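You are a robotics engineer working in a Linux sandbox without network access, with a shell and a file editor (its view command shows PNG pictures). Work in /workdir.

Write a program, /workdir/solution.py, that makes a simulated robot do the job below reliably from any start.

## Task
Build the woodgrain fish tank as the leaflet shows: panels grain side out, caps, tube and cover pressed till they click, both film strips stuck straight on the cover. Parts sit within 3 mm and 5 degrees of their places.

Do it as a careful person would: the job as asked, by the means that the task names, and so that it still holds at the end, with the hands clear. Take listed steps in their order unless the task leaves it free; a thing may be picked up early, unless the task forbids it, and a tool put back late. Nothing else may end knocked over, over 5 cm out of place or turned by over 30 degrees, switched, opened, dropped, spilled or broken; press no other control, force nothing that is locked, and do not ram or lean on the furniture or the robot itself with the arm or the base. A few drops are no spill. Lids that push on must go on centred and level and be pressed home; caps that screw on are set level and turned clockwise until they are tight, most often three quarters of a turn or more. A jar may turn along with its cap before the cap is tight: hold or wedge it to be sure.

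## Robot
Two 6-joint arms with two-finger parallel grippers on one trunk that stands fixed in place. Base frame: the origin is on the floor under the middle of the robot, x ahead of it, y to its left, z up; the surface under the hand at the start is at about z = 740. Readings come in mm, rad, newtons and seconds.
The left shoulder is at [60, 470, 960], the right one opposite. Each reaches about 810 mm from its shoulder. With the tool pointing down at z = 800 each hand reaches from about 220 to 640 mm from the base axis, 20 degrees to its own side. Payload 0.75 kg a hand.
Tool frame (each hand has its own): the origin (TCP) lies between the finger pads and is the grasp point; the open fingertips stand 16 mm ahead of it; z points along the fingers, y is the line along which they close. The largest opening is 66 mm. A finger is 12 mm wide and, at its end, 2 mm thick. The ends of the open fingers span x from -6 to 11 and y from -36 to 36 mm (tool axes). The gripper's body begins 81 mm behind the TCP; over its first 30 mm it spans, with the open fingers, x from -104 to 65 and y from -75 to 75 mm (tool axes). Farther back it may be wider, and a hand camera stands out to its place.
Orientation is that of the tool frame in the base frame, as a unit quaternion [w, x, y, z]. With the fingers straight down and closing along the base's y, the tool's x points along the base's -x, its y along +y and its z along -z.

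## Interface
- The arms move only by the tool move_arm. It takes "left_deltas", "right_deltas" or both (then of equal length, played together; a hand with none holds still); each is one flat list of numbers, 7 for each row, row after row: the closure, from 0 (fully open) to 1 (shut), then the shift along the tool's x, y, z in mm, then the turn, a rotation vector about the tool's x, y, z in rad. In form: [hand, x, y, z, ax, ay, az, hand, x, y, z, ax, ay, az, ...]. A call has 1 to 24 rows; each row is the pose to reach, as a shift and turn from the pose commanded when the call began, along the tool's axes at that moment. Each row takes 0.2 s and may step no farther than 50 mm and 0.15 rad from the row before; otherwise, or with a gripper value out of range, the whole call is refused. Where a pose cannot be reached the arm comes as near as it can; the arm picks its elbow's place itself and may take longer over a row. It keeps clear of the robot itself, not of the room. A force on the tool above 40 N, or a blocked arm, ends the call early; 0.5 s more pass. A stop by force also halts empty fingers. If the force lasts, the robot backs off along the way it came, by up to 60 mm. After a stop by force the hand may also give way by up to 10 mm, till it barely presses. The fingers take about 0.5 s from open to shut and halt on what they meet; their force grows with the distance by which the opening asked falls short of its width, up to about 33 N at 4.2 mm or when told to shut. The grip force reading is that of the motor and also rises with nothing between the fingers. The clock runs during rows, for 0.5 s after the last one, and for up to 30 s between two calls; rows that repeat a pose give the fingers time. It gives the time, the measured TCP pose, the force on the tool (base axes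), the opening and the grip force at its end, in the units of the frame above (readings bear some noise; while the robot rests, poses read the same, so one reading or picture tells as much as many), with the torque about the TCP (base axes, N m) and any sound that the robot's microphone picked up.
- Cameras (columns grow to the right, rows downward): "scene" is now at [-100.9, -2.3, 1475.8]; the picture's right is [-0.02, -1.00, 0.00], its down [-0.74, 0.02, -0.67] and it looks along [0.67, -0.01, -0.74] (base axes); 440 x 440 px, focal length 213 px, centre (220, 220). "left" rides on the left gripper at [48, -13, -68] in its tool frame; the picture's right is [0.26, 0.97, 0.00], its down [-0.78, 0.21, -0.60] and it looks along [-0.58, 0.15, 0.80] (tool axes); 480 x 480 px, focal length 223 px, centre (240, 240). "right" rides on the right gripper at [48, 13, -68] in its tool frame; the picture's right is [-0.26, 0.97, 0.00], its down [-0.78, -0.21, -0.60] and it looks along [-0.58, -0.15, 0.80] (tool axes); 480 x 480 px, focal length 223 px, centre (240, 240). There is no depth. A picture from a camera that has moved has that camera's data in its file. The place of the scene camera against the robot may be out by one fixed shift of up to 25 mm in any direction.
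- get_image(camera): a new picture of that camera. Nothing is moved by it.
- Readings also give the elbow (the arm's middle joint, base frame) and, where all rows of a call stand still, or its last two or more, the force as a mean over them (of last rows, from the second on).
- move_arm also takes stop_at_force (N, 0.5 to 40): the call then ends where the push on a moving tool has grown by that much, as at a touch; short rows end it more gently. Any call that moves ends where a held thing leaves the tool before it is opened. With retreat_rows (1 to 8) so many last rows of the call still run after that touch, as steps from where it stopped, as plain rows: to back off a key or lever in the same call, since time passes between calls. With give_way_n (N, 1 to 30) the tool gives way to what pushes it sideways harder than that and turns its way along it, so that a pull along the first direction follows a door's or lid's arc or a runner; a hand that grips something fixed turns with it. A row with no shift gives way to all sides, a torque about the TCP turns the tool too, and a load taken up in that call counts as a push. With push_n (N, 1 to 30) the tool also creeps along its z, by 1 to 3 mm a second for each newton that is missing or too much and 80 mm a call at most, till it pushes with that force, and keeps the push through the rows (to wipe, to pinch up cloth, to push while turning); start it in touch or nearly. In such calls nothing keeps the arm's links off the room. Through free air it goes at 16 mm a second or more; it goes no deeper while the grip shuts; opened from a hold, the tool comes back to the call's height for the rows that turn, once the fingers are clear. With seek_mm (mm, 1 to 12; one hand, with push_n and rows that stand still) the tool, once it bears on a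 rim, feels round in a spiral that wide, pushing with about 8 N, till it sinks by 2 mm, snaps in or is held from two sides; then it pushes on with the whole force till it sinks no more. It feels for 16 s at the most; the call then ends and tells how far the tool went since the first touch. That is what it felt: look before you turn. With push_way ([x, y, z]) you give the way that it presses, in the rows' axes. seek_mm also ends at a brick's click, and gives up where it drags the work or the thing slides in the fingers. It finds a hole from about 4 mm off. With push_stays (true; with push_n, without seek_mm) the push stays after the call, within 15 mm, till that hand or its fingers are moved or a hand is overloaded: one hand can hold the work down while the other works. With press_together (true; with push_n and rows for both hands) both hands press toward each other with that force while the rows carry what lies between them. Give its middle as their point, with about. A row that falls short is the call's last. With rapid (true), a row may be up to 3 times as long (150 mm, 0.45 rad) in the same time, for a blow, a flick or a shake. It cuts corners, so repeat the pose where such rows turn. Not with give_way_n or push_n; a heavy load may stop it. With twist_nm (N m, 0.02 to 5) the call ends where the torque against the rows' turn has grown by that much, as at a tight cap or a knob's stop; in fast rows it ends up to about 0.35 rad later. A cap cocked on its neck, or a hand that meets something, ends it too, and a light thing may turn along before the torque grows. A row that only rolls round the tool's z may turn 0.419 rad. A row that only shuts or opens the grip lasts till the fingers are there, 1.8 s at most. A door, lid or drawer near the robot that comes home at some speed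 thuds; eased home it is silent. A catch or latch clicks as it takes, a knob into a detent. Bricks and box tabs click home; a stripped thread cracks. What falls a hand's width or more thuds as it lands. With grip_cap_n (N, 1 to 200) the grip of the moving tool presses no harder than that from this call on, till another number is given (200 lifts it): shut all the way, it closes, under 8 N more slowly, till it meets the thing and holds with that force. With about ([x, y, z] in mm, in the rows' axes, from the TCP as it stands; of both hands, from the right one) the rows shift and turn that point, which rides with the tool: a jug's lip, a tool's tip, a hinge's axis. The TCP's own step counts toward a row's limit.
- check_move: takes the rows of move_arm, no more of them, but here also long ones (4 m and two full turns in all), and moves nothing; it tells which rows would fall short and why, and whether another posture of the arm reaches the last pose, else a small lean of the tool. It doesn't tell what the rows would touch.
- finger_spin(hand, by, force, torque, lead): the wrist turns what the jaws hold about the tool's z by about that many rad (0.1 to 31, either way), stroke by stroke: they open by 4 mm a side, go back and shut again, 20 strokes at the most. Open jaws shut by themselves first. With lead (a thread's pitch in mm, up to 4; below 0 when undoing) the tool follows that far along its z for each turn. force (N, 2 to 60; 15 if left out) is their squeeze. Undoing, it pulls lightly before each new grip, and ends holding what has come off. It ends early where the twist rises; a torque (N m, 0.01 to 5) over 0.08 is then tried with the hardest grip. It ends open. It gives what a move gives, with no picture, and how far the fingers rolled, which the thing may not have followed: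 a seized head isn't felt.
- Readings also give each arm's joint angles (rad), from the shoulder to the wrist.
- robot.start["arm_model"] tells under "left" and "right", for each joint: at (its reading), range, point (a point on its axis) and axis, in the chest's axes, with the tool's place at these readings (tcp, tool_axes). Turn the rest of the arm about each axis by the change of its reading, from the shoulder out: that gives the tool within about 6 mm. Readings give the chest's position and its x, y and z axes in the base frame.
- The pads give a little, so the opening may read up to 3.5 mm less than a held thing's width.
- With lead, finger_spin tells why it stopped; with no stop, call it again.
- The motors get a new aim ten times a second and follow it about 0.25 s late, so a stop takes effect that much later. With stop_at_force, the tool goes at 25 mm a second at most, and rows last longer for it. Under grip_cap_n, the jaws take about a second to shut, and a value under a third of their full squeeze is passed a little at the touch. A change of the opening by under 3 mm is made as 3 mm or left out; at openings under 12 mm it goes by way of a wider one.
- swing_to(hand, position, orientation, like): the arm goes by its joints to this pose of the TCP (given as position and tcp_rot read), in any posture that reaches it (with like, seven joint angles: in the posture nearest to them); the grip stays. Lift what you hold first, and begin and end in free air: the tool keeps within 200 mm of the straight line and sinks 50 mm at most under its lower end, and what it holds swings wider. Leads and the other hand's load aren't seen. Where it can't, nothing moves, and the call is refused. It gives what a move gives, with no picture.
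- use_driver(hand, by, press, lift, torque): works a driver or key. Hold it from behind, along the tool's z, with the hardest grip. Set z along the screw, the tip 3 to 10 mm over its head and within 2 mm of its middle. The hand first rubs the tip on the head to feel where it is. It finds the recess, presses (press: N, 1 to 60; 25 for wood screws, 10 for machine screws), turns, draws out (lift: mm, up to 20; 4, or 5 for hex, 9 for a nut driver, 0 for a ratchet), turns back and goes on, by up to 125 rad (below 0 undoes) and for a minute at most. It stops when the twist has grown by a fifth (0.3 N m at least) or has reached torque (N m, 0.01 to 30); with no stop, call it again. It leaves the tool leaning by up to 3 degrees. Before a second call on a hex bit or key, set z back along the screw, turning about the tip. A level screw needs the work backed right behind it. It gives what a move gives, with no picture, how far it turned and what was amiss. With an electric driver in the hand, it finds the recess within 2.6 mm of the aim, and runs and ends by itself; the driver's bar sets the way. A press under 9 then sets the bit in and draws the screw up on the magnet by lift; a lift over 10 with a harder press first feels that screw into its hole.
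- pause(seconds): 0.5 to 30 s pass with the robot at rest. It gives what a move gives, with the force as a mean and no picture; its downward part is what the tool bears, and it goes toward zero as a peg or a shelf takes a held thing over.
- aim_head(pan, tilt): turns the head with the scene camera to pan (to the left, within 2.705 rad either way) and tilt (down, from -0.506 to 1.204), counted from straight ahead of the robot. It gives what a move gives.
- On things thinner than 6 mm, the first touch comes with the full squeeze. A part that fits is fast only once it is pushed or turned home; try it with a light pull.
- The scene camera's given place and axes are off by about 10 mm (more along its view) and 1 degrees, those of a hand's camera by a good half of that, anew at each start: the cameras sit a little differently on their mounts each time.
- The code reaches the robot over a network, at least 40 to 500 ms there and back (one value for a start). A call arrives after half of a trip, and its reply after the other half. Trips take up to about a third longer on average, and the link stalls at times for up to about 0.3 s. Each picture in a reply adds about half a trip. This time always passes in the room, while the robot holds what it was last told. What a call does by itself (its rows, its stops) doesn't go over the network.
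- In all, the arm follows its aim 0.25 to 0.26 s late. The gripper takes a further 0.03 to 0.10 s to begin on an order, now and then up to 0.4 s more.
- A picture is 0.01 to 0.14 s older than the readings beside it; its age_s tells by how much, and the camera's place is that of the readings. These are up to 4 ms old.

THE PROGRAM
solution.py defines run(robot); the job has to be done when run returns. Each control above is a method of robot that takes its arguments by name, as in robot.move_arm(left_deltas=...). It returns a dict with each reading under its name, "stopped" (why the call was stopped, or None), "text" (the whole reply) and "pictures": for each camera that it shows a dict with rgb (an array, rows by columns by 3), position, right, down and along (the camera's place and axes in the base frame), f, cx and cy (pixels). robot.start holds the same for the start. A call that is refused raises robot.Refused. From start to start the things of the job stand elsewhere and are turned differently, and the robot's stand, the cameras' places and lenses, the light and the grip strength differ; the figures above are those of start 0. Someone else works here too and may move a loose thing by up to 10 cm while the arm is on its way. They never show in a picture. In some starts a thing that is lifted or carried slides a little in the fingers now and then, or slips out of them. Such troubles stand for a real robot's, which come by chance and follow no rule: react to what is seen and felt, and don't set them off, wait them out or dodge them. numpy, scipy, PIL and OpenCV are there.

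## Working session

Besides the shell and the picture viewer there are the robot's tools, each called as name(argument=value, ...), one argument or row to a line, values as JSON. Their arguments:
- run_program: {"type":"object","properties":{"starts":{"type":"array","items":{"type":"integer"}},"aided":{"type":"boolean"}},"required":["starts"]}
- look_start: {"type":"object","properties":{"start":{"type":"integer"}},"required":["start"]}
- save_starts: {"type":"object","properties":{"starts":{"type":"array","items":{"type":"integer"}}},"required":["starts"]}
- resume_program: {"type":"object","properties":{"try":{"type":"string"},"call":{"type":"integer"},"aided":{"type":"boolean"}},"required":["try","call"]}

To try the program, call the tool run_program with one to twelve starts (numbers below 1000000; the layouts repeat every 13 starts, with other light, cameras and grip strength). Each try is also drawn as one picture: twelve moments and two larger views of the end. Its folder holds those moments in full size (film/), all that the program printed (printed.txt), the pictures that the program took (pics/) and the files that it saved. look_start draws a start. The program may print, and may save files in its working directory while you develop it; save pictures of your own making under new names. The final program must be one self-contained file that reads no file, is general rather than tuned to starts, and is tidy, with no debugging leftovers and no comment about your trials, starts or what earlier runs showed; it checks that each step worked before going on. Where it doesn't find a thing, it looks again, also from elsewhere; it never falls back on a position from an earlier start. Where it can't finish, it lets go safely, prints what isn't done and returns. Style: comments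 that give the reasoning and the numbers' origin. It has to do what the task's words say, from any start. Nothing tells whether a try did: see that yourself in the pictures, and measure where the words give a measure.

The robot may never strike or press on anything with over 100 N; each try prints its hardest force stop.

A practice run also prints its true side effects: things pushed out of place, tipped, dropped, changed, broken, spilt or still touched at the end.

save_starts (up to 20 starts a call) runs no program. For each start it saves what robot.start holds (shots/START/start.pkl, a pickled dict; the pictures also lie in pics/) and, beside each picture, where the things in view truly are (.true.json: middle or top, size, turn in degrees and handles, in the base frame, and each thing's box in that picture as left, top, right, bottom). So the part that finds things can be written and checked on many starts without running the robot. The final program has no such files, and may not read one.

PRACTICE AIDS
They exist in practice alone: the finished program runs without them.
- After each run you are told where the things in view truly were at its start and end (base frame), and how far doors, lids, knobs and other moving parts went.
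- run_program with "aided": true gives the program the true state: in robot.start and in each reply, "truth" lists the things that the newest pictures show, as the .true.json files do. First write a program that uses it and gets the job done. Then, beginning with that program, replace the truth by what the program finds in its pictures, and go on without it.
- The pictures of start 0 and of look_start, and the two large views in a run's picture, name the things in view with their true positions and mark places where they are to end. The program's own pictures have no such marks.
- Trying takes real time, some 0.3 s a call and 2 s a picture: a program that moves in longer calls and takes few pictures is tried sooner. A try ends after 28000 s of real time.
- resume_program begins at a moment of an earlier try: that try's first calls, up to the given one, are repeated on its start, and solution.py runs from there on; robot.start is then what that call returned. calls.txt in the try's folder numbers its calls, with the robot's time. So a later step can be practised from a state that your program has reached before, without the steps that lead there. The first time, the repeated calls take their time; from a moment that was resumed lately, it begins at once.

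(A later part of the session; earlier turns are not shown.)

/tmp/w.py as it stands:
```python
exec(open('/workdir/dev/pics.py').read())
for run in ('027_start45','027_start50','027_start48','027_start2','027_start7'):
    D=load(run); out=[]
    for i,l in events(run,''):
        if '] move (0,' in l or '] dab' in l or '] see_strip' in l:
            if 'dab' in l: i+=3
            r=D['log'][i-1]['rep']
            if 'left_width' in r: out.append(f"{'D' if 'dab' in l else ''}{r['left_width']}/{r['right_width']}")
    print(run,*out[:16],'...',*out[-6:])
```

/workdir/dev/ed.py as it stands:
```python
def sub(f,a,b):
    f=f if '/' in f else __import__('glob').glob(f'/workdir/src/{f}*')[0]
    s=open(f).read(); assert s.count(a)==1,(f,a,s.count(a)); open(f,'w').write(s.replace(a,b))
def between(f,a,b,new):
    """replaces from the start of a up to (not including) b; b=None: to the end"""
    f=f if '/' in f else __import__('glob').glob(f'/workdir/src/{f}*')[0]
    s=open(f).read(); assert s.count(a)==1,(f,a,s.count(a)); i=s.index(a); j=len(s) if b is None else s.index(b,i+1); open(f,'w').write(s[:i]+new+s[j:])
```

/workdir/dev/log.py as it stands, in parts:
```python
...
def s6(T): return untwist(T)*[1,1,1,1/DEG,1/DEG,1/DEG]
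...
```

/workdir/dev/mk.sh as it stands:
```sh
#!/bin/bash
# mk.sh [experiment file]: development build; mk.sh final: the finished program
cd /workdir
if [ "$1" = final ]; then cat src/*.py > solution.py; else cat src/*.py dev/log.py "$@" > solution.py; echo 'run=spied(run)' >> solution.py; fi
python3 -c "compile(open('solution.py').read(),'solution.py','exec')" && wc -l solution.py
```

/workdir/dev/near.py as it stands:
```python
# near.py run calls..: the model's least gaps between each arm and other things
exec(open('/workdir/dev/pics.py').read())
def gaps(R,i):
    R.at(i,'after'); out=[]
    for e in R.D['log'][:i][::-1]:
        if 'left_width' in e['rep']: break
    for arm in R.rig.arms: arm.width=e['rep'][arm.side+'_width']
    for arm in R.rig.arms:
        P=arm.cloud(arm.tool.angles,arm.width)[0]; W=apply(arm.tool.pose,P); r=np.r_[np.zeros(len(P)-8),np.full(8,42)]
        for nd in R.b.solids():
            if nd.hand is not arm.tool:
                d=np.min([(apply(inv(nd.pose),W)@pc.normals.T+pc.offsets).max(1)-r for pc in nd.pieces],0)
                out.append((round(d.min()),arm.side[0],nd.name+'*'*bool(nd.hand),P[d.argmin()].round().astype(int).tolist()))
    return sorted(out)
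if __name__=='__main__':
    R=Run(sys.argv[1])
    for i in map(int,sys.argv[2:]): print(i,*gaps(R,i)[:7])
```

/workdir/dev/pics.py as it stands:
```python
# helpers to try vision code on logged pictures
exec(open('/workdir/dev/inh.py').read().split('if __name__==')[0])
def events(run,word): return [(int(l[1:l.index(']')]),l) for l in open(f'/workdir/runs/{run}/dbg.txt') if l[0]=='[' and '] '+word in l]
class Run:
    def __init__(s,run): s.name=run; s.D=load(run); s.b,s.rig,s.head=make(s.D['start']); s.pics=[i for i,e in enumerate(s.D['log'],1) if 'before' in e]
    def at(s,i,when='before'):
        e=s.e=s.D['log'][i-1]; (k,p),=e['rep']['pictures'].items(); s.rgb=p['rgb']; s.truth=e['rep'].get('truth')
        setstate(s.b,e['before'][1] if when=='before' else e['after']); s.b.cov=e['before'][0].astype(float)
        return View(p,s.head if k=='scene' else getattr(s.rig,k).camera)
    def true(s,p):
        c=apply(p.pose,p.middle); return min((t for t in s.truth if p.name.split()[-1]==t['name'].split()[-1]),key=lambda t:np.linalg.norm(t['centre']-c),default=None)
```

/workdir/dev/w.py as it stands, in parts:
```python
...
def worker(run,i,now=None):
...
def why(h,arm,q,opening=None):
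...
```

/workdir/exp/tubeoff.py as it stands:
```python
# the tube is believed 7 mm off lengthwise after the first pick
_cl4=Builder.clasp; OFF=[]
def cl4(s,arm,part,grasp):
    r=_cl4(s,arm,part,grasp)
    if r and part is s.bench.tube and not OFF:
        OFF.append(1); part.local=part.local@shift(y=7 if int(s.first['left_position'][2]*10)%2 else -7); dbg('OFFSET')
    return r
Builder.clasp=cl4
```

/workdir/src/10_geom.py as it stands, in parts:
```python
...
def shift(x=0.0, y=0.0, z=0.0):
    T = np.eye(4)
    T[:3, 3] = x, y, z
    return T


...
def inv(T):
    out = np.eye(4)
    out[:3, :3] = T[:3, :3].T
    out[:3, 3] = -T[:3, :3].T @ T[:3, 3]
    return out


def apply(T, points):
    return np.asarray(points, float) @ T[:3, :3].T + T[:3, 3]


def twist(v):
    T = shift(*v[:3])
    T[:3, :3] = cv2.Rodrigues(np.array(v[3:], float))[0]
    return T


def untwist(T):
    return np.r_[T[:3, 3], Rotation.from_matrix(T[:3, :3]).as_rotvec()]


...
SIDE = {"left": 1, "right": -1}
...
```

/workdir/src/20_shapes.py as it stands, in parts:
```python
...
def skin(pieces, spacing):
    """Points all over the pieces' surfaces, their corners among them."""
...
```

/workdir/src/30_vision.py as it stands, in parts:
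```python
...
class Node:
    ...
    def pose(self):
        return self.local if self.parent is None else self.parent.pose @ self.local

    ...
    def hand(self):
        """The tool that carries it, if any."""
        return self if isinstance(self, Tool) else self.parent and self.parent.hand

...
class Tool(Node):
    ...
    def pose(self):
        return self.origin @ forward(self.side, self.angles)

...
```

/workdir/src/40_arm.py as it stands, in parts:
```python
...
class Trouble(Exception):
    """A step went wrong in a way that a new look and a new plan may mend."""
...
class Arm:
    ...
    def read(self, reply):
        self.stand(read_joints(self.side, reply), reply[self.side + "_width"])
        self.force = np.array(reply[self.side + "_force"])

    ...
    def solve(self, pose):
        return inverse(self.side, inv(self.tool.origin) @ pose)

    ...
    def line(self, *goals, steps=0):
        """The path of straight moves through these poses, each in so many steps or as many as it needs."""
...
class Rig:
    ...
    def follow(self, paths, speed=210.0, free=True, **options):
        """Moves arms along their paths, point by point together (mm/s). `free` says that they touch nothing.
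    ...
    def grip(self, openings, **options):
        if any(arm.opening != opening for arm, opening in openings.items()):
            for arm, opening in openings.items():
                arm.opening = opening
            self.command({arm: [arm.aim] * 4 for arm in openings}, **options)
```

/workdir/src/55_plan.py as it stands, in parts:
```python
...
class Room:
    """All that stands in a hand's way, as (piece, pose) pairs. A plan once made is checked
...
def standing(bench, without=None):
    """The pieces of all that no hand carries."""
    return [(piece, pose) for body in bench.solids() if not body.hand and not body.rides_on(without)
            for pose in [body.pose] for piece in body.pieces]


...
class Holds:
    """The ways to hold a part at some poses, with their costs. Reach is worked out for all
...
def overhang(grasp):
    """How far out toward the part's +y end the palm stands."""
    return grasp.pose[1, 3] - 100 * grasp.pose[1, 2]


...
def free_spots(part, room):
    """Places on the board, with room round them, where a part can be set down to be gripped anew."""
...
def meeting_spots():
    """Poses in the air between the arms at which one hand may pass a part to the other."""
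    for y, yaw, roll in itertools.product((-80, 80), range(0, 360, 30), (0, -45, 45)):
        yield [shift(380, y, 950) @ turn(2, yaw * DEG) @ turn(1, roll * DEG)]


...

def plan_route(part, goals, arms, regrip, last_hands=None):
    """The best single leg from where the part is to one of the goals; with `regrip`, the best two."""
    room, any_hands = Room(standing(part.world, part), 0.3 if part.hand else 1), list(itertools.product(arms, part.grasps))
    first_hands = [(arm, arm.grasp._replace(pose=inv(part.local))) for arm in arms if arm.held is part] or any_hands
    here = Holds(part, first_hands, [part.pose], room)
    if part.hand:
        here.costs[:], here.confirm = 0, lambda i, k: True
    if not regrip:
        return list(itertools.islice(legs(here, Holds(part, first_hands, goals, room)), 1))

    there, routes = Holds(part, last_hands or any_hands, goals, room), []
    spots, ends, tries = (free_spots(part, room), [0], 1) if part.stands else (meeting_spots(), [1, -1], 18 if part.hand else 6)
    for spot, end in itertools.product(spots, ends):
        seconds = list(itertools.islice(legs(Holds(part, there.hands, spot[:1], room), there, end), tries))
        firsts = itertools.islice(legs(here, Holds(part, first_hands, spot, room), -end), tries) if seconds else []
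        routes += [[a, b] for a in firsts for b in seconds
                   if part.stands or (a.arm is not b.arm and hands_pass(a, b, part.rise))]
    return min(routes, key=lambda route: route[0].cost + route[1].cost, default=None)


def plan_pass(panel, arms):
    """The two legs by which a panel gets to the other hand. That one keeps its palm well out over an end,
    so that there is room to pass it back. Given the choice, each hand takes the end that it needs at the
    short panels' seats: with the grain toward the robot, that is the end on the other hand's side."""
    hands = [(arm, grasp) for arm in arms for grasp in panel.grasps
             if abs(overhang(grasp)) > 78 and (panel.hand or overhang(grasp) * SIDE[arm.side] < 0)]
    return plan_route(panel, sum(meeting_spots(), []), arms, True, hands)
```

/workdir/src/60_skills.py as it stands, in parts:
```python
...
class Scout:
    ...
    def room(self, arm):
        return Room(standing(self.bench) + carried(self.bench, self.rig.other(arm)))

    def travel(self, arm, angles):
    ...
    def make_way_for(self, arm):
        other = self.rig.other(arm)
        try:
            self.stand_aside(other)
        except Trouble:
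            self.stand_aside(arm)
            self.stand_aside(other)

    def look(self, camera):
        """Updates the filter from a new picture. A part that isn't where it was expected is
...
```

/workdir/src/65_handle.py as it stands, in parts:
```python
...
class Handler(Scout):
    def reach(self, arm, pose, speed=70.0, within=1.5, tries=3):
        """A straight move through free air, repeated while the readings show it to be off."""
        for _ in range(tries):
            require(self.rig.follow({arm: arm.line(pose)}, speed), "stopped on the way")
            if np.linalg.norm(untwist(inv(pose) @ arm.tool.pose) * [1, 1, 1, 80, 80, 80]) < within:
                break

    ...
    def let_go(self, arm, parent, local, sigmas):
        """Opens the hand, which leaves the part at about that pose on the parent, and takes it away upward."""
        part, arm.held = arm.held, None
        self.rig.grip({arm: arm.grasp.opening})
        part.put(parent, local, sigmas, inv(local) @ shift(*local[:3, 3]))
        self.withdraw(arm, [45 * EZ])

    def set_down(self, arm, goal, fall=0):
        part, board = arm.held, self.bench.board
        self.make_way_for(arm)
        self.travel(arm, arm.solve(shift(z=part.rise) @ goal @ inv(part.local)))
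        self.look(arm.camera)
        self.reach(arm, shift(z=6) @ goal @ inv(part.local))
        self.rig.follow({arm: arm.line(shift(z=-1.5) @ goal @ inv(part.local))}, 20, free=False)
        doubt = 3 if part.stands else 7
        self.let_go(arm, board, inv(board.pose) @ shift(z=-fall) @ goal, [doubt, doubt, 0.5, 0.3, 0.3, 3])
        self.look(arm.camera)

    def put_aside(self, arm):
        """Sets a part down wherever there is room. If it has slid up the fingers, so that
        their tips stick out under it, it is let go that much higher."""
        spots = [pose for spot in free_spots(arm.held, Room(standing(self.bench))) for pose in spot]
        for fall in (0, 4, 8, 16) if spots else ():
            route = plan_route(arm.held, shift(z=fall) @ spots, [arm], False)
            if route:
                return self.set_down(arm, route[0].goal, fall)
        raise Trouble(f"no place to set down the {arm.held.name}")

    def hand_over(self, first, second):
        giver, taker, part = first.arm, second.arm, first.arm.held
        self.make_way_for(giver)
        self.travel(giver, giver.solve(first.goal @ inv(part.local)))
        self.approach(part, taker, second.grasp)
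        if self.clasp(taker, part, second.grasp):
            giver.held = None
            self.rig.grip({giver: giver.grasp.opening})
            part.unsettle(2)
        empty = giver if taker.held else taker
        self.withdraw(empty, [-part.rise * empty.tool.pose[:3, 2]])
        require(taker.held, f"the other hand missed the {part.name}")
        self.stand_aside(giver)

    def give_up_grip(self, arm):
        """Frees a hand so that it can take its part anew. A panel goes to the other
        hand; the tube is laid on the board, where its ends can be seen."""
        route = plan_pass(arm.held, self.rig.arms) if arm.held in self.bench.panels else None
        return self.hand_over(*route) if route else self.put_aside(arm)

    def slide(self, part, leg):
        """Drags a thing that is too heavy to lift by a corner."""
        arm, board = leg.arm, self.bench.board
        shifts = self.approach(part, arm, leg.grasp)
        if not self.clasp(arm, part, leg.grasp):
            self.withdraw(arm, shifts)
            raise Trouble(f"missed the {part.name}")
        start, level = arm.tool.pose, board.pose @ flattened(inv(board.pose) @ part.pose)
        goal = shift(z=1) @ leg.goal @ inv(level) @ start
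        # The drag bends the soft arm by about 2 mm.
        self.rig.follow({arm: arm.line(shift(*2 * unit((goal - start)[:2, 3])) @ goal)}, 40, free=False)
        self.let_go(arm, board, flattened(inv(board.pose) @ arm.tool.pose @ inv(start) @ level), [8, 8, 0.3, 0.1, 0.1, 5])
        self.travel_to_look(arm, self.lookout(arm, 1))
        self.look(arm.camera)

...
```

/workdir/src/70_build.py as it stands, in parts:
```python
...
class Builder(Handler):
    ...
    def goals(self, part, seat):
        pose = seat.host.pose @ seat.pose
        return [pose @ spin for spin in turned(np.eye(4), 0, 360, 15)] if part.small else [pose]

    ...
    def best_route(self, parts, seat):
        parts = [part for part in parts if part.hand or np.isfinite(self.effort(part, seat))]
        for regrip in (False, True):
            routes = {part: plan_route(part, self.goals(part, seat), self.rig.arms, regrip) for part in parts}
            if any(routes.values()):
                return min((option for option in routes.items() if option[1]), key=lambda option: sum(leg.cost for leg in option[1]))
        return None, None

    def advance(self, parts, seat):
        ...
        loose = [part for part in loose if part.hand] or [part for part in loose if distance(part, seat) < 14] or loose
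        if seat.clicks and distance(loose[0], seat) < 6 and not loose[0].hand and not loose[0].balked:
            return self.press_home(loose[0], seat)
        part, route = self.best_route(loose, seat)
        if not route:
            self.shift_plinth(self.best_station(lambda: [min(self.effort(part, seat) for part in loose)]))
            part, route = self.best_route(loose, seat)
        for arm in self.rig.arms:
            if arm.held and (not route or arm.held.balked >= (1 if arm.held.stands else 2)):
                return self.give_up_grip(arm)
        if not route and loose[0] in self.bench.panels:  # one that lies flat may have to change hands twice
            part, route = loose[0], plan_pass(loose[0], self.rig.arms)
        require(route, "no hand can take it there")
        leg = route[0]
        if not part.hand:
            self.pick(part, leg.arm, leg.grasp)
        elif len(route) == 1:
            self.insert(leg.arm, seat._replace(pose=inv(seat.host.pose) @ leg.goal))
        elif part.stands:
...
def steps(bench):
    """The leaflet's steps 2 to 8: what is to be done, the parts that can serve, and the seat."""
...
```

```bash
cd /workdir && cat > /tmp/e3.py <<'EOF'
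exec(open('/workdir/dev/ed.py').read())
sub('55','''def plan_route(part, goals, arms, regrip, last_hands=None):
    """The best single leg from where the part is to one of the goals; with `regrip`, the best two."""
''','''def plan_route(part, goals, arms, regrip=None, last_hands=None):
    """The best single leg from where the part is to one of the goals; or the best
    two, with a `regrip` between them that is either "on the board" or "in the air"."""
''')
sub('55','''    there, routes = Holds(part, last_hands or any_hands, goals, room), []
    spots, ends, tries = (free_spots(part, room), [0], 1) if part.stands else (meeting_spots(), [1, -1], 18 if part.hand else 6)
''','''    there, routes, rests = Holds(part, last_hands or any_hands, goals, room), [], regrip == "on the board"
    spots, ends, tries = (free_spots(part, room), [0], 1) if rests else (meeting_spots(), [1, -1], 18 if part.hand else 6)
''')
sub('55','''                   if part.stands or (a.arm''','''                   if rests or (a.arm''')
between('55','def plan_pass(panel, arms):',None,'''def plan_pass(part, arms):
    """The two legs by which a long part gets to the other hand. That one keeps its palm well out over an end,
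    so that there is room to pass it back. Given the choice, each hand takes the end that it needs at the
    short panels' seats: with the grain toward the robot, that is the end on the other hand's side."""
    hands = [(arm, grasp) for arm in arms for grasp in part.grasps
             if abs(overhang(grasp)) > 78 and (part.hand or overhang(grasp) * SIDE[arm.side] < 0)]
    return plan_route(part, sum(meeting_spots(), []), arms, "in the air", hands)


''')
sub('65','[arm], False)','[arm])')
between('65','    def give_up_grip(self, arm):','    def slide(','''    def give_up_grip(self, arm, goals):
        """Frees a hand so that its part can be taken anew. That is best done on the board, where
        all of it can be seen again. But a panel would fall over there, and goes to the other hand."""
        part, arms = arm.held, self.rig.arms
        route = None if part in self.bench.panels else plan_route(part, goals, arms, "on the board")
        if route:
            return self.set_down(arm, route[0].goal)
        route = None if part.stands else plan_pass(part, arms)
        return self.hand_over(*route) if route else self.put_aside(arm)

''')
sub('70','''        for regrip in (False, True):
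            routes =''','''        for regrip in (None, "on the board" if all(part.stands for part in parts) else "in the air"):
            routes =''')
sub('70','''            if arm.held and (not route or arm.held.balked >= (1 if arm.held.stands else 2)):
                return self.give_up_grip(arm)
''','''            # Passing a panel to and fro is slow, so that gets a second try with the same grip.
            if arm.held and (not route or arm.held.balked > (arm.held in self.bench.panels)):
                return self.give_up_grip(arm, self.goals(arm.held, seat))
''')
EOF
python /tmp/e3.py && grep -n "plan_route(" src/*.py dev/*.py exp/*.py | cut -c1-150; cat > /tmp/t.py <<'EOF'
exec(open('/workdir/dev/w.py').read())
for run,i in (('042_start153',499),('042_start150',483),('042_start151',461),('042_start154',497)):
    h=worker(run,i); a=h.rig.right; p=a.held; seat=[s for n,ps,s in steps(h.bench) if p in ps][0]
    for f in (lambda:plan_route(p,h.goals(p,seat),h.rig.arms,"on the board"),lambda:plan_pass(p,h.rig.arms)):
        t=time.time(); r=f(); print(run,f'{time.time()-t:.0f}s',' + '.join(f'{l.arm.side} {l.cost:.1f} at {l.grasp.pose[:3,3].round()} dir {l.grasp.pose[:3,2]} to {l.goal[:3,3].round()}' for l in r or []))
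EOF
python /tmp/t.py; cat exp/full.py
```

```text
src/55_plan.py:220:def plan_route(part, goals, arms, regrip=None, last_hands=None):
src/55_plan.py:247:    return plan_route(part, sum(meeting_spots(), []), arms, "in the air", hands)
src/65_handle.py:97:            route = plan_route(arm.held, shift(z=fall) @ spots, [arm])
src/65_handle.py:120:        route = None if part in self.bench.panels else plan_route(part, goals, arms, "on the board")
src/70_build.py:142:            routes = {part: plan_route(part, self.goals(part, seat), self.rig.arms, regrip) for part in parts}
042_start153 16s 
042_start153 6s 
042_start150 14s right 0.5 at [-2. -1.  6.] dir [ 0.2  0.7 -0.7] to [ 528. -310.  759.] + right 0.9 at [-2. -9.  6.] dir [ 0.2  0.6 -0.8] to [517.  41. 894.]
042_start150 6s 
042_start151 12s right 1.1 at [-1. 14.  4.] dir [ 0.2  0.7 -0.7] to [ 567. -310.  758.] + right 1.4 at [ -3. -17.  12.] dir [ 0.2  0.7 -0.7] to [548.  36. 894.]
042_start151 5s 
042_start154 16s right 0.8 at [ 0. 14.  5.] dir [-0.   0.7 -0.7] to [ 561. -311.  758.] + right 0.8 at [ 0. -9.  4.] dir [ 0.   0.7 -0.7] to [506.  38. 894.]
042_start154 6s 
# the whole job, with a checkpoint before each step; after a resume it skips the steps done
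_W,_persist=Worker,Worker.persist
def persist(s,step,*a):
    s.count=getattr(s,'count',-1)+1
    if not s.more.get('count',0)<=s.count<=globals().get('LAST',99): return
    if s.count: checkpoint(s,count=s.count)
    dbg('=====',s.count,step.__name__,a[0][0].name if a and isinstance(a[0],list) else '',f'clock {LOG[-1]["rep"].get("clock") if LOG else 0}')
    _persist(s,step,*a)
Worker.persist=persist
def Worker(robot): return builder(robot,_W)
```

```bash
cd /workdir && cat > /tmp/e4.py <<'EOF'
exec(open('/workdir/dev/ed.py').read())
between('55','def plan_pass(part, arms):',None,'''def plan_pass(panel, arms):
    """The two legs by which a panel gets to the other hand. That one keeps its palm well out over an end,
    so that there is room to pass it back. Given the choice, each hand takes the end that it needs at the
    short panels' seats: with the grain toward the robot, that is the end on the other hand's side."""
    hands = [(arm, grasp) for arm in arms for grasp in panel.grasps
             if abs(overhang(grasp)) > 78 and (panel.hand or overhang(grasp) * SIDE[arm.side] < 0)]
    return plan_route(panel, sum(meeting_spots(), []), arms, "in the air", hands)


''')
between('65','    def give_up_grip(self, arm, goals):','    def slide(','''    def give_up_grip(self, arm, goals):
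        """Frees a hand so that its part can be taken anew. That is best done on the board, where
        all of it can be seen again. But a panel would fall over there, and goes to the other hand."""
        part, arms = arm.held, self.rig.arms
        if part in self.bench.panels:
            route = plan_pass(part, arms)
            return self.hand_over(*route) if route else self.put_aside(arm)
        route = plan_route(part, goals, arms, "on the board")
        return self.set_down(arm, route[0].goal) if route else self.put_aside(arm)

''')
between('65','    def set_down(self, arm, goal, fall=0):','    def hand_over(','''    def set_down(self, arm, goal, rest=None):
        """Lets the part go at the goal, from where it settles into its pose of rest."""
        part, board = arm.held, self.bench.board
        self.make_way_for(arm)
        self.travel(arm, arm.solve(shift(z=part.rise) @ goal @ inv(part.local)))
        self.look(arm.camera)
        self.reach(arm, shift(z=6) @ goal @ inv(part.local))
        self.rig.follow({arm: arm.line(shift(z=-1.5) @ goal @ inv(part.local))}, 20, free=False)
        doubt = 3 if part.stands else 7
        self.let_go(arm, board, inv(board.pose) @ (goal if rest is None else rest), [doubt, doubt, 0.5, 0.3, 0.3, 3])
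        self.look(arm.camera)

    def put_aside(self, arm):
        """Sets a part down wherever there is room. One that has slid or turned in the
        fingers is let go a little higher, or askew, if the hand would else meet the board."""
        part = arm.held
        spots = np.array([pose for spot in free_spots(part, Room(standing(self.bench))) for pose in spot])
        for share, fall in itertools.product((0, 0.5, 1), (0, 4, 8, 16)) if len(spots) else ():
            askew = twist(share * untwist(arm.grasp.pose @ part.local))
            lift = shift(z=fall + part.skin[:, 2].min() - apply(askew, part.skin)[:, 2].min())
            for leg in plan_route(part, lift @ spots @ askew, [arm]):
                return self.set_down(arm, leg.goal, inv(lift) @ leg.goal @ inv(askew))
        raise Trouble(f"no place to set down the {part.name}")

''')
EOF
python /tmp/e4.py; cat > /tmp/t.py <<'EOF'
exec(open('/workdir/dev/w.py').read())
for run,i,y in (('042_start153',499,457),('042_start150',534,432)):
    g=worker(run,y).rig.right.grasp
    h=worker(run,i); a=h.rig.right; p=a.held; a.grasp=g
    h.set_down=lambda arm,goal,rest: print(run,s6(inv(h.bench.board.pose)@goal),s6(inv(h.bench.board.pose)@rest),why(h,a,a.solve(goal@inv(p.local))))
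    t=time.time(); h.put_aside(a); print(time.time()-t)
EOF
python /tmp/t.py
```

```text
042_start153 [  81.6 -357.3   22.9  -12.5    3.3  -30.1] [  80. -360.    8.   -0.   -0.  -30.] [(-0.0, 'board', 'held'), (9.0, 'table', 'held'), (11.6, 'table', [-104, 42, -100])]
0.6424887180328369
042_start150 [  39.6 -357.    20.2  -10.5   -0.    -2.8] [  40. -360.    8.   -0.    0.    0.] [(-0.6, 'cover', [-12, -31, -42]), (-0.0, 'board', 'held'), (4.2, 'table', [-104, -42, -100])]
0.6617891788482666
```

```bash
cd /workdir && sed -i 's/if r and part is s.bench.tube and not OFF:/if r and part is s.bench.tube and not OFF and int(s.first["right_position"][2]*10)%3==0:/' exp/tubeoff.py && dev/mk.sh exp/tubeoff.py exp/full.py && python -m pyflakes solution.py 2>/dev/null | head; tar czf bak/18.tgz src exp dev; df -h /workdir | tail -1; du -sh runs
```

```text
2733 solution.py
/dev/vda        252G   13G   69G  16% /
12G	runs
```

run_program(
  starts=[152,156,157,158,159,160,161,162,163,164,165,166],
  aided=true,
)

```text
start 152: the program ran to its end; ended at 1225 s after 604 calls; force stops 0; side effects: none; picture: runs/043_start152/film.png
truly, at the start (base frame, mm): fish tank plinth middle [483.0, 58.0, 777.0], turned 87.0 degrees; long woodgrain panel middle [395.0, 324.0, 777.0], turned -90.0 degrees; long woodgrain panel middle [433.0, 324.0, 777.0], turned -90.0 degrees; short woodgrain panel middle [319.0, 324.0, 777.0], turned -90.0 degrees; short woodgrain panel middle [357.0, 324.0, 777.0], turned -90.0 degrees; small clear tank middle [538.0, 313.0, 809.0], turned -90.0 degrees; small tank hood middle [538.0, -257.0, 764.0], turned -90.0 degrees; small woodgrain film strip middle [309.0, 44.0, 772.0], turned -90.0 degrees; small woodgrain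 film strip middle [364.0, 44.0, 772.0], turned -90.0 degrees; corner cap middle [287.0, -153.0, 758.0], turned 79.0 degrees; corner cap middle [385.0, -129.0, 758.0], turned 89.0 degrees; corner cap middle [566.0, -88.0, 758.0], turned 179.0 degrees; corner cap middle [439.0, -131.0, 758.0], turned 167.0 degrees; lamp tube middle [333.0, -256.0, 768.0], turned -90.0 degrees; light cover middle [415.0, -256.0, 764.0], turned -90.0 degrees; wooden tube rest middle [333.0, -256.0, 761.0], turned -90.0 degrees
truly, at the end (base frame, mm): fish tank plinth middle [471.0, 37.0, 777.0], turned 92.0 degrees; long woodgrain panel middle [538.0, 39.0, 777.0], turned 92.0 degrees; long woodgrain panel middle [404.0, 35.0, 777.0], turned -88.0 degrees; short woodgrain panel middle [466.0, 144.0, 777.0], turned -178.0 degrees; small clear tank middle [471.0, 37.0, 817.0], turned -88.0 degrees; small tank hood middle [471.0, 36.0, 887.0], turned -88.0 degrees; small woodgrain film strip middle [514.0, 37.0, 912.0], turned -87.0 degrees; small woodgrain film strip middle [484.0, 36.0, 900.0], turned -87.0 degrees; corner cap middle [399.0, 142.0, 807.0], turned -105.0 degrees; light cover middle [501.0, 37.0, 896.0], turned -88.0 degrees; wooden panel stand middle [376.0, 324.0, 758.0], turned -90.0 degrees; wooden tube rest middle [333.0, -256.0, 761.0], turned -90.0 degrees; folded teal t-shirt middle [479.0, -719.0, 769.0], turned -89.0 degrees; folded teal t-shirt middle [496.0, -714.0, 749.0], turned -91.0 degrees
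The fish tank is built.
calls 604 pics 160 real 1826 in calls 1387

start 156: the program ran to its end; ended at 1115 s after 559 calls; force stops 0; side effects: none; picture: runs/043_start156/film.png
truly, at the start (base frame, mm): fish tank plinth middle [509.0, 30.0, 777.0], turned -90.0 degrees; long woodgrain panel middle [394.0, 280.0, 777.0], turned -90.0 degrees; long woodgrain panel middle [432.0, 280.0, 777.0], turned -90.0 degrees; short woodgrain panel middle [318.0, 280.0, 777.0], turned -90.0 degrees; short woodgrain panel middle [356.0, 280.0, 777.0], turned -90.0 degrees; small clear tank middle [537.0, 270.0, 809.0], turned -90.0 degrees; small tank hood middle [530.0, -344.0, 764.0], turned 92.0 degrees; small woodgrain film strip middle [310.0, 0.0, 772.0], turned -90.0 degrees; small woodgrain film strip middle [365.0, 0.0, 772.0], turned -90.0 degrees; corner cap middle [318.0, 111.0, 758.0], turned -24.0 degrees; corner cap middle [344.0, -188.0, 758.0], turned -176.0 degrees; corner cap middle [697.0, -268.0, 749.0], turned 96.0 degrees; corner cap middle [374.0, -146.0, 758.0], turned 137.0 degrees; lamp tube middle [335.0, -300.0, 768.0], turned -90.0 degrees; light cover middle [401.0, -342.0, 764.0], turned 88.0 degrees; waxed film block middle [338.0, 0.0, 761.0], turned -90.0 degrees
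truly, at the end (base frame, mm): fish tank plinth middle [477.0, -15.0, 777.0], turned -90.0 degrees; long woodgrain panel middle [411.0, -14.0, 777.0], turned -90.0 degrees; short woodgrain panel middle [478.0, 92.0, 777.0], turned 180.0 degrees; short woodgrain panel middle [477.0, -121.0, 777.0], turned 0.0 degrees; small clear tank middle [478.0, -15.0, 817.0], turned -90.0 degrees; small tank hood middle [478.0, -16.0, 887.0], turned -90.0 degrees; small woodgrain film strip middle [518.0, -16.0, 912.0], turned -90.0 degrees; small woodgrain film strip middle [491.0, -16.0, 900.0], turned -90.0 degrees; light cover middle [508.0, -16.0, 896.0], turned -90.0 degrees; wooden tube rest middle [336.0, -300.0, 761.0], turned -90.0 degrees; wooden panel stand middle [376.0, 280.0, 758.0], turned -90.0 degrees
The fish tank is built.
calls 559 pics 150 real 1626 in calls 1259

start 157: the program ran to its end; ended at 1285 s after 616 calls; force stops 0; side effects: none; picture: runs/043_start157/film.png
truly, at the start (base frame, mm): fish tank plinth middle [548.0, 47.0, 777.0], turned -89.0 degrees; long woodgrain panel middle [440.0, 326.0, 777.0], turned -89.0 degrees; long woodgrain panel middle [478.0, 326.0, 777.0], turned -89.0 degrees; short woodgrain panel middle [364.0, 325.0, 777.0], turned -89.0 degrees; short woodgrain panel middle [402.0, 326.0, 777.0], turned -89.0 degrees; small clear tank middle [582.0, 317.0, 809.0], turned -89.0 degrees; small tank hood middle [630.0, -256.0, 764.0], turned -10.0 degrees; small woodgrain film strip middle [358.0, 45.0, 772.0], turned -89.0 degrees; small woodgrain film strip middle [413.0, 46.0, 772.0], turned -89.0 degrees; corner cap middle [366.0, -59.0, 758.0], turned -95.0 degrees; corner cap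 middle [419.0, -128.0, 758.0], turned 9.0 degrees; corner cap middle [455.0, -133.0, 758.0], turned -104.0 degrees; corner cap middle [580.0, -110.0, 758.0], turned 71.0 degrees; lamp tube middle [386.0, -255.0, 768.0], turned -89.0 degrees; light cover middle [467.0, -334.0, 764.0], turned -88.0 degrees; waxed film block middle [385.0, 45.0, 761.0], turned -89.0 degrees
truly, at the end (base frame, mm): fish tank plinth middle [514.0, 21.0, 777.0], turned -89.0 degrees; long woodgrain panel middle [446.0, 21.0, 777.0], turned -89.0 degrees; short woodgrain panel middle [512.0, 128.0, 777.0], turned -179.0 degrees; small clear tank middle [515.0, 21.0, 817.0], turned -89.0 degrees; small tank hood middle [516.0, 20.0, 887.0], turned -89.0 degrees; small woodgrain film strip middle [556.0, 22.0, 911.0], turned -89.0 degrees; small woodgrain film strip middle [528.0, 21.0, 900.0], turned -89.0 degrees; corner cap middle [444.0, 128.0, 807.0], turned -50.0 degrees; light cover middle [546.0, 21.0, 896.0], turned -89.0 degrees; wooden panel stand middle [420.0, 326.0, 758.0], turned -89.0 degrees; wooden tube rest middle [386.0, -255.0, 761.0], turned -89.0 degrees; folded teal t-shirt middle [529.0, -719.0, 769.0], turned -89.0 degrees
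The fish tank is built.
calls 616 pics 157 real 2048 in calls 1449

start 158: the program ran to its end; ended at 1263 s after 596 calls; force stops 0; side effects: none; picture: runs/043_start158/film.png
truly, at the start (base frame, mm): fish tank plinth middle [500.0, 50.0, 777.0], turned -90.0 degrees; long woodgrain panel middle [394.0, 330.0, 777.0], turned -90.0 degrees; long woodgrain panel middle [432.0, 330.0, 777.0], turned -90.0 degrees; short woodgrain panel middle [318.0, 330.0, 777.0], turned -90.0 degrees; short woodgrain panel middle [356.0, 330.0, 777.0], turned -90.0 degrees; small clear tank middle [537.0, 320.0, 809.0], turned -90.0 degrees; small tank hood middle [540.0, -250.0, 764.0], turned -90.0 degrees; small woodgrain film strip middle [310.0, 50.0, 772.0], turned -90.0 degrees; small woodgrain film strip middle [365.0, 50.0, 772.0], turned -90.0 degrees; corner cap middle [366.0, 191.0, 758.0], turned 52.0 degrees; corner cap middle [359.0, -83.0, 758.0], turned 98.0 degrees; corner cap middle [415.0, -102.0, 758.0], turned -90.0 degrees; corner cap middle [364.0, -127.0, 758.0], turned 159.0 degrees; lamp tube middle [335.0, -250.0, 768.0], turned -90.0 degrees; light cover middle [417.0, -250.0, 764.0], turned -90.0 degrees; waxed film block middle [338.0, 50.0, 761.0], turned -90.0 degrees
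truly, at the end (base frame, mm): fish tank plinth middle [483.0, 42.0, 777.0], turned -88.0 degrees; long woodgrain panel middle [416.0, 40.0, 777.0], turned -88.0 degrees; short woodgrain panel middle [485.0, -66.0, 777.0], turned 2.0 degrees; short woodgrain panel middle [480.0, 148.0, 777.0], turned -178.0 degrees; small clear tank middle [484.0, 41.0, 817.0], turned -88.0 degrees; small tank hood middle [484.0, 40.0, 887.0], turned -89.0 degrees; small woodgrain film strip middle [526.0, 42.0, 911.0], turned -88.0 degrees; small woodgrain film strip middle [495.0, 40.0, 899.0], turned -88.0 degrees; corner cap middle [412.0, 147.0, 807.0], turned -168.0 degrees; light cover middle [514.0, 41.0, 896.0], turned -88.0 degrees; wooden panel stand middle [376.0, 330.0, 758.0], turned -90.0 degrees; wooden tube rest middle [336.0, -249.0, 761.0], turned -91.0 degrees; folded teal t-shirt middle [479.0, -719.0, 769.0], turned -89.0 degrees; folded teal t-shirt middle [496.0, -714.0, 749.0], turned -91.0 degrees
The fish tank is built.
calls 596 pics 158 real 1894 in calls 1451

start 159: the program ran to its end; ended at 1403 s after 615 calls; force stops 0; side effects: none; picture: runs/043_start159/film.png
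truly, at the start (base frame, mm): fish tank plinth middle [546.0, 25.0, 777.0], turned -81.0 degrees; long woodgrain panel middle [444.0, 280.0, 777.0], turned -90.0 degrees; long woodgrain panel middle [482.0, 280.0, 777.0], turned -90.0 degrees; short woodgrain panel middle [368.0, 280.0, 777.0], turned -90.0 degrees; short woodgrain panel middle [406.0, 280.0, 777.0], turned -90.0 degrees; small clear tank middle [587.0, 270.0, 809.0], turned -90.0 degrees; small tank hood middle [676.0, -338.0, 763.0], turned -94.0 degrees; small woodgrain film strip middle [360.0, 0.0, 772.0], turned -90.0 degrees; small woodgrain film strip middle [415.0, 0.0, 772.0], turned -90.0 degrees; corner cap middle [384.0, 86.0, 758.0], turned -150.0 degrees; corner cap middle [561.0, -138.0, 758.0], turned 163.0 degrees; corner cap middle [519.0, -217.0, 758.0], turned 96.0 degrees; corner cap middle [592.0, -173.0, 758.0], turned 12.0 degrees; lamp tube middle [385.0, -300.0, 768.0], turned -90.0 degrees; light cover middle [467.0, -300.0, 764.0], turned -90.0 degrees; waxed film block middle [388.0, 0.0, 761.0], turned -90.0 degrees
truly, at the end (base frame, mm): fish tank plinth middle [529.0, -10.0, 777.0], turned -89.0 degrees; long woodgrain panel middle [462.0, -11.0, 777.0], turned -89.0 degrees; short woodgrain panel middle [527.0, 97.0, 777.0], turned -179.0 degrees; small clear tank middle [529.0, -11.0, 817.0], turned -89.0 degrees; small tank hood middle [530.0, -12.0, 887.0], turned -89.0 degrees; small woodgrain film strip middle [573.0, -11.0, 911.0], turned -89.0 degrees; small woodgrain film strip middle [542.0, -11.0, 900.0], turned -89.0 degrees; corner cap middle [463.0, -119.0, 807.0], turned 68.0 degrees; light cover middle [560.0, -11.0, 896.0], turned -89.0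 degrees; wooden tube rest middle [385.0, -300.0, 761.0], turned -90.0 degrees; wooden panel stand middle [426.0, 280.0, 758.0], turned -90.0 degrees
The fish tank is built.
calls 615 pics 161 real 2185 in calls 1522

start 160: the program ran to its end; ended at 1124 s after 567 calls; force stops 0; side effects: none; picture: runs/043_start160/film.png
truly, at the start (base frame, mm): fish tank plinth middle [534.0, 95.0, 777.0], turned -90.0 degrees; long woodgrain panel middle [394.0, 380.0, 777.0], turned -90.0 degrees; long woodgrain panel middle [432.0, 380.0, 777.0], turned -90.0 degrees; short woodgrain panel middle [318.0, 380.0, 777.0], turned -90.0 degrees; short woodgrain panel middle [356.0, 380.0, 777.0], turned -90.0 degrees; small clear tank middle [537.0, 370.0, 809.0], turned -90.0 degrees; small tank hood middle [589.0, -282.0, 764.0], turned -117.0 degrees; small woodgrain film strip middle [310.0, 100.0, 772.0], turned -90.0 degrees; small woodgrain film strip middle [365.0, 100.0, 772.0], turned -90.0 degrees; corner cap middle [336.0, 9.0, 758.0], turned -164.0 degrees; corner cap middle [550.0, -68.0, 758.0], turned 78.0 degrees; corner cap middle [587.0, -45.0, 758.0], turned -172.0 degrees; corner cap middle [433.0, -65.0, 758.0], turned -135.0 degrees; lamp tube middle [335.0, -200.0, 768.0], turned -90.0 degrees; light cover middle [417.0, -200.0, 764.0], turned -90.0 degrees; waxed film block middle [337.0, 100.0, 761.0], turned -90.0 degrees
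truly, at the end (base frame, mm): fish tank plinth middle [474.0, 85.0, 777.0], turned -91.0 degrees; long woodgrain panel middle [407.0, 86.0, 777.0], turned -91.0 degrees; short woodgrain panel middle [476.0, 192.0, 777.0], turned 179.0 degrees; small clear tank middle [475.0, 84.0, 817.0], turned -91.0 degrees; small tank hood middle [476.0, 83.0, 887.0], turned -91.0 degrees; small woodgrain film strip middle [517.0, 83.0, 912.0], turned -90.0 degrees; small woodgrain film strip middle [489.0, 82.0, 901.0], turned -91.0 degrees; corner cap middle [408.0, 194.0, 807.0], turned 78.0 degrees; light cover middle [506.0, 83.0, 896.0], turned -91.0 degrees; wooden panel stand middle [377.0, 380.0, 758.0], turned -90.0 degrees; wooden tube rest middle [335.0, -200.0, 761.0], turned -90.0 degrees; folded teal t-shirt middle [479.0, -669.0, 769.0], turned -89.0 degrees; folded teal t-shirt middle [496.0, -664.0, 749.0], turned -91.0 degrees
The fish tank is built.
calls 567 pics 150 real 1653 in calls 1259

start 161: the program ran to its end; ended at 1532 s after 640 calls; force stops 0; side effects: none; picture: runs/043_start161/film.png
truly, at the start (base frame, mm): fish tank plinth middle [483.0, 122.0, 777.0], turned -84.0 degrees; long woodgrain panel middle [394.0, 380.0, 777.0], turned -90.0 degrees; long woodgrain panel middle [432.0, 380.0, 777.0], turned -90.0 degrees; short woodgrain panel middle [318.0, 380.0, 777.0], turned -90.0 degrees; short woodgrain panel middle [356.0, 380.0, 777.0], turned -90.0 degrees; small clear tank middle [537.0, 370.0, 809.0], turned -90.0 degrees; small tank hood middle [599.0, -252.0, 764.0], turned 179.0 degrees; small woodgrain film strip middle [310.0, 100.0, 772.0], turned -90.0 degrees; small woodgrain film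 strip middle [365.0, 100.0, 772.0], turned -90.0 degrees; corner cap middle [323.0, -89.0, 758.0], turned 101.0 degrees; corner cap middle [588.0, -48.0, 758.0], turned 33.0 degrees; corner cap middle [605.0, -101.0, 758.0], turned -17.0 degrees; corner cap middle [633.0, -131.0, 748.0], turned -104.0 degrees; lamp tube middle [335.0, -200.0, 768.0], turned -90.0 degrees; light cover middle [417.0, -200.0, 764.0], turned -90.0 degrees; waxed film block middle [338.0, 100.0, 761.0], turned -90.0 degrees
truly, at the end (base frame, mm): fish tank plinth middle [477.0, 89.0, 777.0], turned -91.0 degrees; long woodgrain panel middle [411.0, 91.0, 777.0], turned -91.0 degrees; short woodgrain panel middle [480.0, 196.0, 777.0], turned 179.0 degrees; small clear tank middle [478.0, 88.0, 817.0], turned -91.0 degrees; small tank hood middle [479.0, 87.0, 887.0], turned -91.0 degrees; small woodgrain film strip middle [520.0, 87.0, 911.0], turned -92.0 degrees; small woodgrain film strip middle [491.0, 86.0, 899.0], turned -92.0 degrees; corner cap middle [412.0, 198.0, 807.0], turned 9.0 degrees; light cover middle [509.0, 87.0, 896.0], turned -92.0 degrees; wooden panel stand middle [374.0, 381.0, 758.0], turned -90.0 degrees; folded teal t-shirt middle [479.0, -669.0, 769.0], turned -89.0 degrees; wooden tube rest middle [332.0, -199.0, 761.0], turned -90.0 degrees; folded teal t-shirt middle [496.0, -664.0, 749.0], turned -91.0 degrees
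The fish tank is built.
calls 640 pics 165 real 2326 in calls 1605

start 162: the program ran to its end; ended at 698 s after 288 calls; force stops 0; side effects: aq cap0 is still touched; picture: runs/043_start162/film.png
truly, at the start (base frame, mm): fish tank plinth middle [545.0, 19.0, 777.0], turned -85.0 degrees; long woodgrain panel middle [444.0, 280.0, 777.0], turned -90.0 degrees; long woodgrain panel middle [482.0, 280.0, 777.0], turned -90.0 degrees; short woodgrain panel middle [368.0, 280.0, 777.0], turned -90.0 degrees; short woodgrain panel middle [406.0, 280.0, 777.0], turned -90.0 degrees; small clear tank middle [587.0, 270.0, 809.0], turned -90.0 degrees; small tank hood middle [627.0, -358.0, 764.0], turned 102.0 degrees; small woodgrain film strip middle [360.0, 0.0, 772.0], turned -90.0 degrees; small woodgrain film strip middle [415.0, 0.0, 772.0], turned -90.0 degrees; corner cap middle [327.0, -169.0, 758.0], turned -146.0 degrees; corner cap middle [559.0, -188.0, 758.0], turned -172.0 degrees; corner cap middle [492.0, -154.0, 758.0], turned 127.0 degrees; corner cap middle [618.0, -175.0, 758.0], turned -91.0 degrees; lamp tube middle [385.0, -300.0, 768.0], turned -90.0 degrees; light cover middle [467.0, -300.0, 764.0], turned -90.0 degrees; waxed film block middle [388.0, 0.0, 761.0], turned -90.0 degrees
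truly, at the end (base frame, mm): fish tank plinth middle [525.0, -6.0, 807.0], turned -90.0 degrees; long woodgrain panel middle [590.0, -8.0, 817.0], turned 90.0 degrees; long woodgrain panel middle [458.0, -4.0, 797.0], turned -90.0 degrees; short woodgrain panel middle [524.0, -111.0, 789.0], turned -2.0 degrees; short woodgrain panel middle [524.0, 99.0, 825.0], turned 178.0 degrees; small clear tank middle [587.0, 270.0, 809.0], turned -90.0 degrees; small tank hood middle [627.0, -358.0, 764.0], turned 102.0 degrees; small woodgrain film strip middle [358.0, -1.0, 772.0], turned -90.0 degrees; small woodgrain film strip middle [413.0, 0.0, 772.0], turned -90.0 degrees; corner cap middle [587.0, 93.0, 865.0], turned -54.0 degrees; corner cap middle [491.0, -158.0, 758.0], turned 132.0 degrees; corner cap middle [618.0, -175.0, 758.0], turned -91.0 degrees; lamp tube middle [385.0, -300.0, 768.0], turned -90.0 degrees; light cover middle [467.0, -300.0, 764.0], turned -90.0 degrees; green project board middle [495.0, 0.0, 744.0], turned -90.0 degrees; woodgrain fish tank leaflet middle [811.0, -11.0, 873.0], turned -89.0 degrees
Gave up: stopped on the way. Not done: the back left cap, the back right cap, the front left cap, the front right cap, making room for the film, the tank, the hood, the tube, the cover, laying the film strip on the top, pressing the film strip on the top, laying the film strip on the slope, pressing the film strip on the slope.
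The left hand isn't put away: stopped on the way.
calls 288 pics 71 real 1302 in calls 704

start 163: the program ran to its end; ended at 1468 s after 686 calls; force stops 0; side effects: none; picture: runs/043_start163/film.png
truly, at the start (base frame, mm): fish tank plinth middle [531.0, 50.0, 777.0], turned -94.0 degrees; long woodgrain panel middle [394.0, 330.0, 777.0], turned -90.0 degrees; long woodgrain panel middle [432.0, 330.0, 777.0], turned -90.0 degrees; short woodgrain panel middle [318.0, 330.0, 777.0], turned -90.0 degrees; short woodgrain panel middle [356.0, 330.0, 777.0], turned -90.0 degrees; small clear tank middle [537.0, 320.0, 809.0], turned -90.0 degrees; small tank hood middle [572.0, -307.0, 764.0], turned -83.0 degrees; small woodgrain film strip middle [310.0, 50.0, 772.0], turned -90.0 degrees; small woodgrain film strip middle [365.0, 50.0, 772.0], turned -90.0 degrees; corner cap middle [276.0, -162.0, 758.0], turned -51.0 degrees; corner cap middle [478.0, -156.0, 758.0], turned 42.0 degrees; corner cap middle [544.0, -163.0, 758.0], turned 115.0 degrees; corner cap middle [501.0, -98.0, 758.0], turned -176.0 degrees; lamp tube middle [335.0, -250.0, 768.0], turned -90.0 degrees; light cover middle [417.0, -250.0, 764.0], turned -90.0 degrees; wooden tube rest middle [335.0, -250.0, 761.0], turned -90.0 degrees
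truly, at the end (base frame, mm): fish tank plinth middle [475.0, 38.0, 777.0], turned -87.0 degrees; long woodgrain panel middle [408.0, 36.0, 777.0], turned -87.0 degrees; short woodgrain panel middle [480.0, -68.0, 777.0], turned 3.0 degrees; short woodgrain panel middle [471.0, 144.0, 777.0], turned -177.0 degrees; small clear tank middle [475.0, 38.0, 817.0], turned -88.0 degrees; small tank hood middle [475.0, 37.0, 887.0], turned -88.0 degrees; small woodgrain film strip middle [516.0, 38.0, 911.0], turned -87.0 degrees; small woodgrain film strip middle [487.0, 37.0, 900.0], turned -87.0 degrees; corner cap middle [403.0, 142.0, 807.0], turned 89.0 degrees; light cover middle [505.0, 38.0, 896.0], turned -87.0 degrees; wooden panel stand middle [374.0, 330.0, 758.0], turned -90.0 degrees; wooden tube rest middle [336.0, -251.0, 761.0], turned -90.0 degrees; folded teal t-shirt middle [479.0, -719.0, 769.0], turned -89.0 degrees; folded teal t-shirt middle [496.0, -714.0, 749.0], turned -91.0 degrees
The fish tank is built.
calls 686 pics 184 real 2142 in calls 1580

start 164: the program ran to its end; ended at 1318 s after 646 calls; force stops 0; side effects: none; picture: runs/043_start164/film.png
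truly, at the start (base frame, mm): fish tank plinth middle [565.0, 31.0, 777.0], turned 88.0 degrees; long woodgrain panel middle [444.0, 330.0, 777.0], turned -90.0 degrees; long woodgrain panel middle [482.0, 330.0, 777.0], turned -90.0 degrees; short woodgrain panel middle [368.0, 330.0, 777.0], turned -90.0 degrees; short woodgrain panel middle [406.0, 330.0, 777.0], turned -90.0 degrees; small clear tank middle [587.0, 320.0, 809.0], turned -90.0 degrees; small tank hood middle [612.0, -297.0, 764.0], turned -96.0 degrees; small woodgrain film strip middle [360.0, 50.0, 772.0], turned -90.0 degrees; small woodgrain film strip middle [415.0, 50.0, 772.0], turned -90.0 degrees; corner cap middle [373.0, -40.0, 758.0], turned -10.0 degrees; corner cap middle [415.0, -102.0, 758.0], turned -90.0 degrees; corner cap middle [615.0, -139.0, 758.0], turned 172.0 degrees; corner cap middle [576.0, -116.0, 758.0], turned 153.0 degrees; lamp tube middle [385.0, -250.0, 768.0], turned -90.0 degrees; light cover middle [467.0, -250.0, 764.0], turned -90.0 degrees; wooden tube rest middle [385.0, -250.0, 761.0], turned -90.0 degrees
truly, at the end (base frame, mm): fish tank plinth middle [523.0, 42.0, 777.0], turned 92.0 degrees; long woodgrain panel middle [456.0, 40.0, 777.0], turned -88.0 degrees; short woodgrain panel middle [519.0, 149.0, 777.0], turned -178.0 degrees; small clear tank middle [523.0, 41.0, 817.0], turned -88.0 degrees; small tank hood middle [524.0, 41.0, 887.0], turned -88.0 degrees; small woodgrain film strip middle [566.0, 42.0, 911.0], turned -87.0 degrees; small woodgrain film strip middle [538.0, 44.0, 901.0], turned -87.0 degrees; corner cap middle [452.0, 147.0, 807.0], turned 131.0 degrees; light cover middle [554.0, 42.0, 896.0], turned -88.0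 degrees; wooden panel stand middle [424.0, 331.0, 758.0], turned -90.0 degrees; wooden tube rest middle [386.0, -250.0, 761.0], turned -90.0 degrees; folded teal t-shirt middle [529.0, -719.0, 769.0], turned -89.0 degrees
The fish tank is built.
calls 646 pics 167 real 2044 in calls 1445

start 165: the program ran to its end; ended at 1187 s after 586 calls; force stops 0; side effects: none; picture: runs/043_start165/film.png
truly, at the start (base frame, mm): fish tank plinth middle [483.0, 58.0, 777.0], turned 87.0 degrees; long woodgrain panel middle [395.0, 324.0, 777.0], turned -90.0 degrees; long woodgrain panel middle [433.0, 324.0, 777.0], turned -90.0 degrees; short woodgrain panel middle [319.0, 324.0, 777.0], turned -90.0 degrees; short woodgrain panel middle [357.0, 324.0, 777.0], turned -90.0 degrees; small clear tank middle [538.0, 313.0, 809.0], turned -90.0 degrees; small tank hood middle [538.0, -257.0, 764.0], turned -90.0 degrees; small woodgrain film strip middle [309.0, 44.0, 772.0], turned -90.0 degrees; small woodgrain film strip middle [364.0, 44.0, 772.0], turned -90.0 degrees; corner cap middle [287.0, -153.0, 758.0], turned 79.0 degrees; corner cap middle [385.0, -129.0, 758.0], turned 89.0 degrees; corner cap middle [566.0, -88.0, 758.0], turned 179.0 degrees; corner cap middle [439.0, -131.0, 758.0], turned 167.0 degrees; lamp tube middle [333.0, -256.0, 768.0], turned -90.0 degrees; light cover middle [415.0, -256.0, 764.0], turned -90.0 degrees; wooden tube rest middle [333.0, -256.0, 761.0], turned -90.0 degrees
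truly, at the end (base frame, mm): fish tank plinth middle [477.0, 30.0, 777.0], turned 89.0 degrees; long woodgrain panel middle [544.0, 29.0, 777.0], turned 89.0 degrees; long woodgrain panel middle [411.0, 31.0, 777.0], turned -91.0 degrees; short woodgrain panel middle [476.0, -76.0, 777.0], turned -1.0 degrees; short woodgrain panel middle [480.0, 137.0, 777.0], turned 179.0 degrees; small clear tank middle [477.0, 30.0, 817.0], turned -91.0 degrees; small tank hood middle [478.0, 30.0, 887.0], turned -91.0 degrees; small woodgrain film strip middle [519.0, 29.0, 912.0], turned -91.0 degrees; small woodgrain film strip middle [491.0, 27.0, 901.0], turned -91.0 degrees; corner cap middle [412.0, 139.0, 807.0], turned 153.0 degrees; light cover middle [508.0, 29.0, 896.0], turned -91.0 degrees; wooden panel stand middle [376.0, 324.0, 758.0], turned -90.0 degrees; wooden tube rest middle [334.0, -256.0, 761.0], turned -91.0 degrees; folded teal t-shirt middle [479.0, -719.0, 769.0], turned -89.0 degrees; folded teal t-shirt middle [496.0, -714.0, 749.0], turned -91.0 degrees
The fish tank is built.
calls 586 pics 150 real 1713 in calls 1326

start 166: the simulator could not run this start; take another
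```

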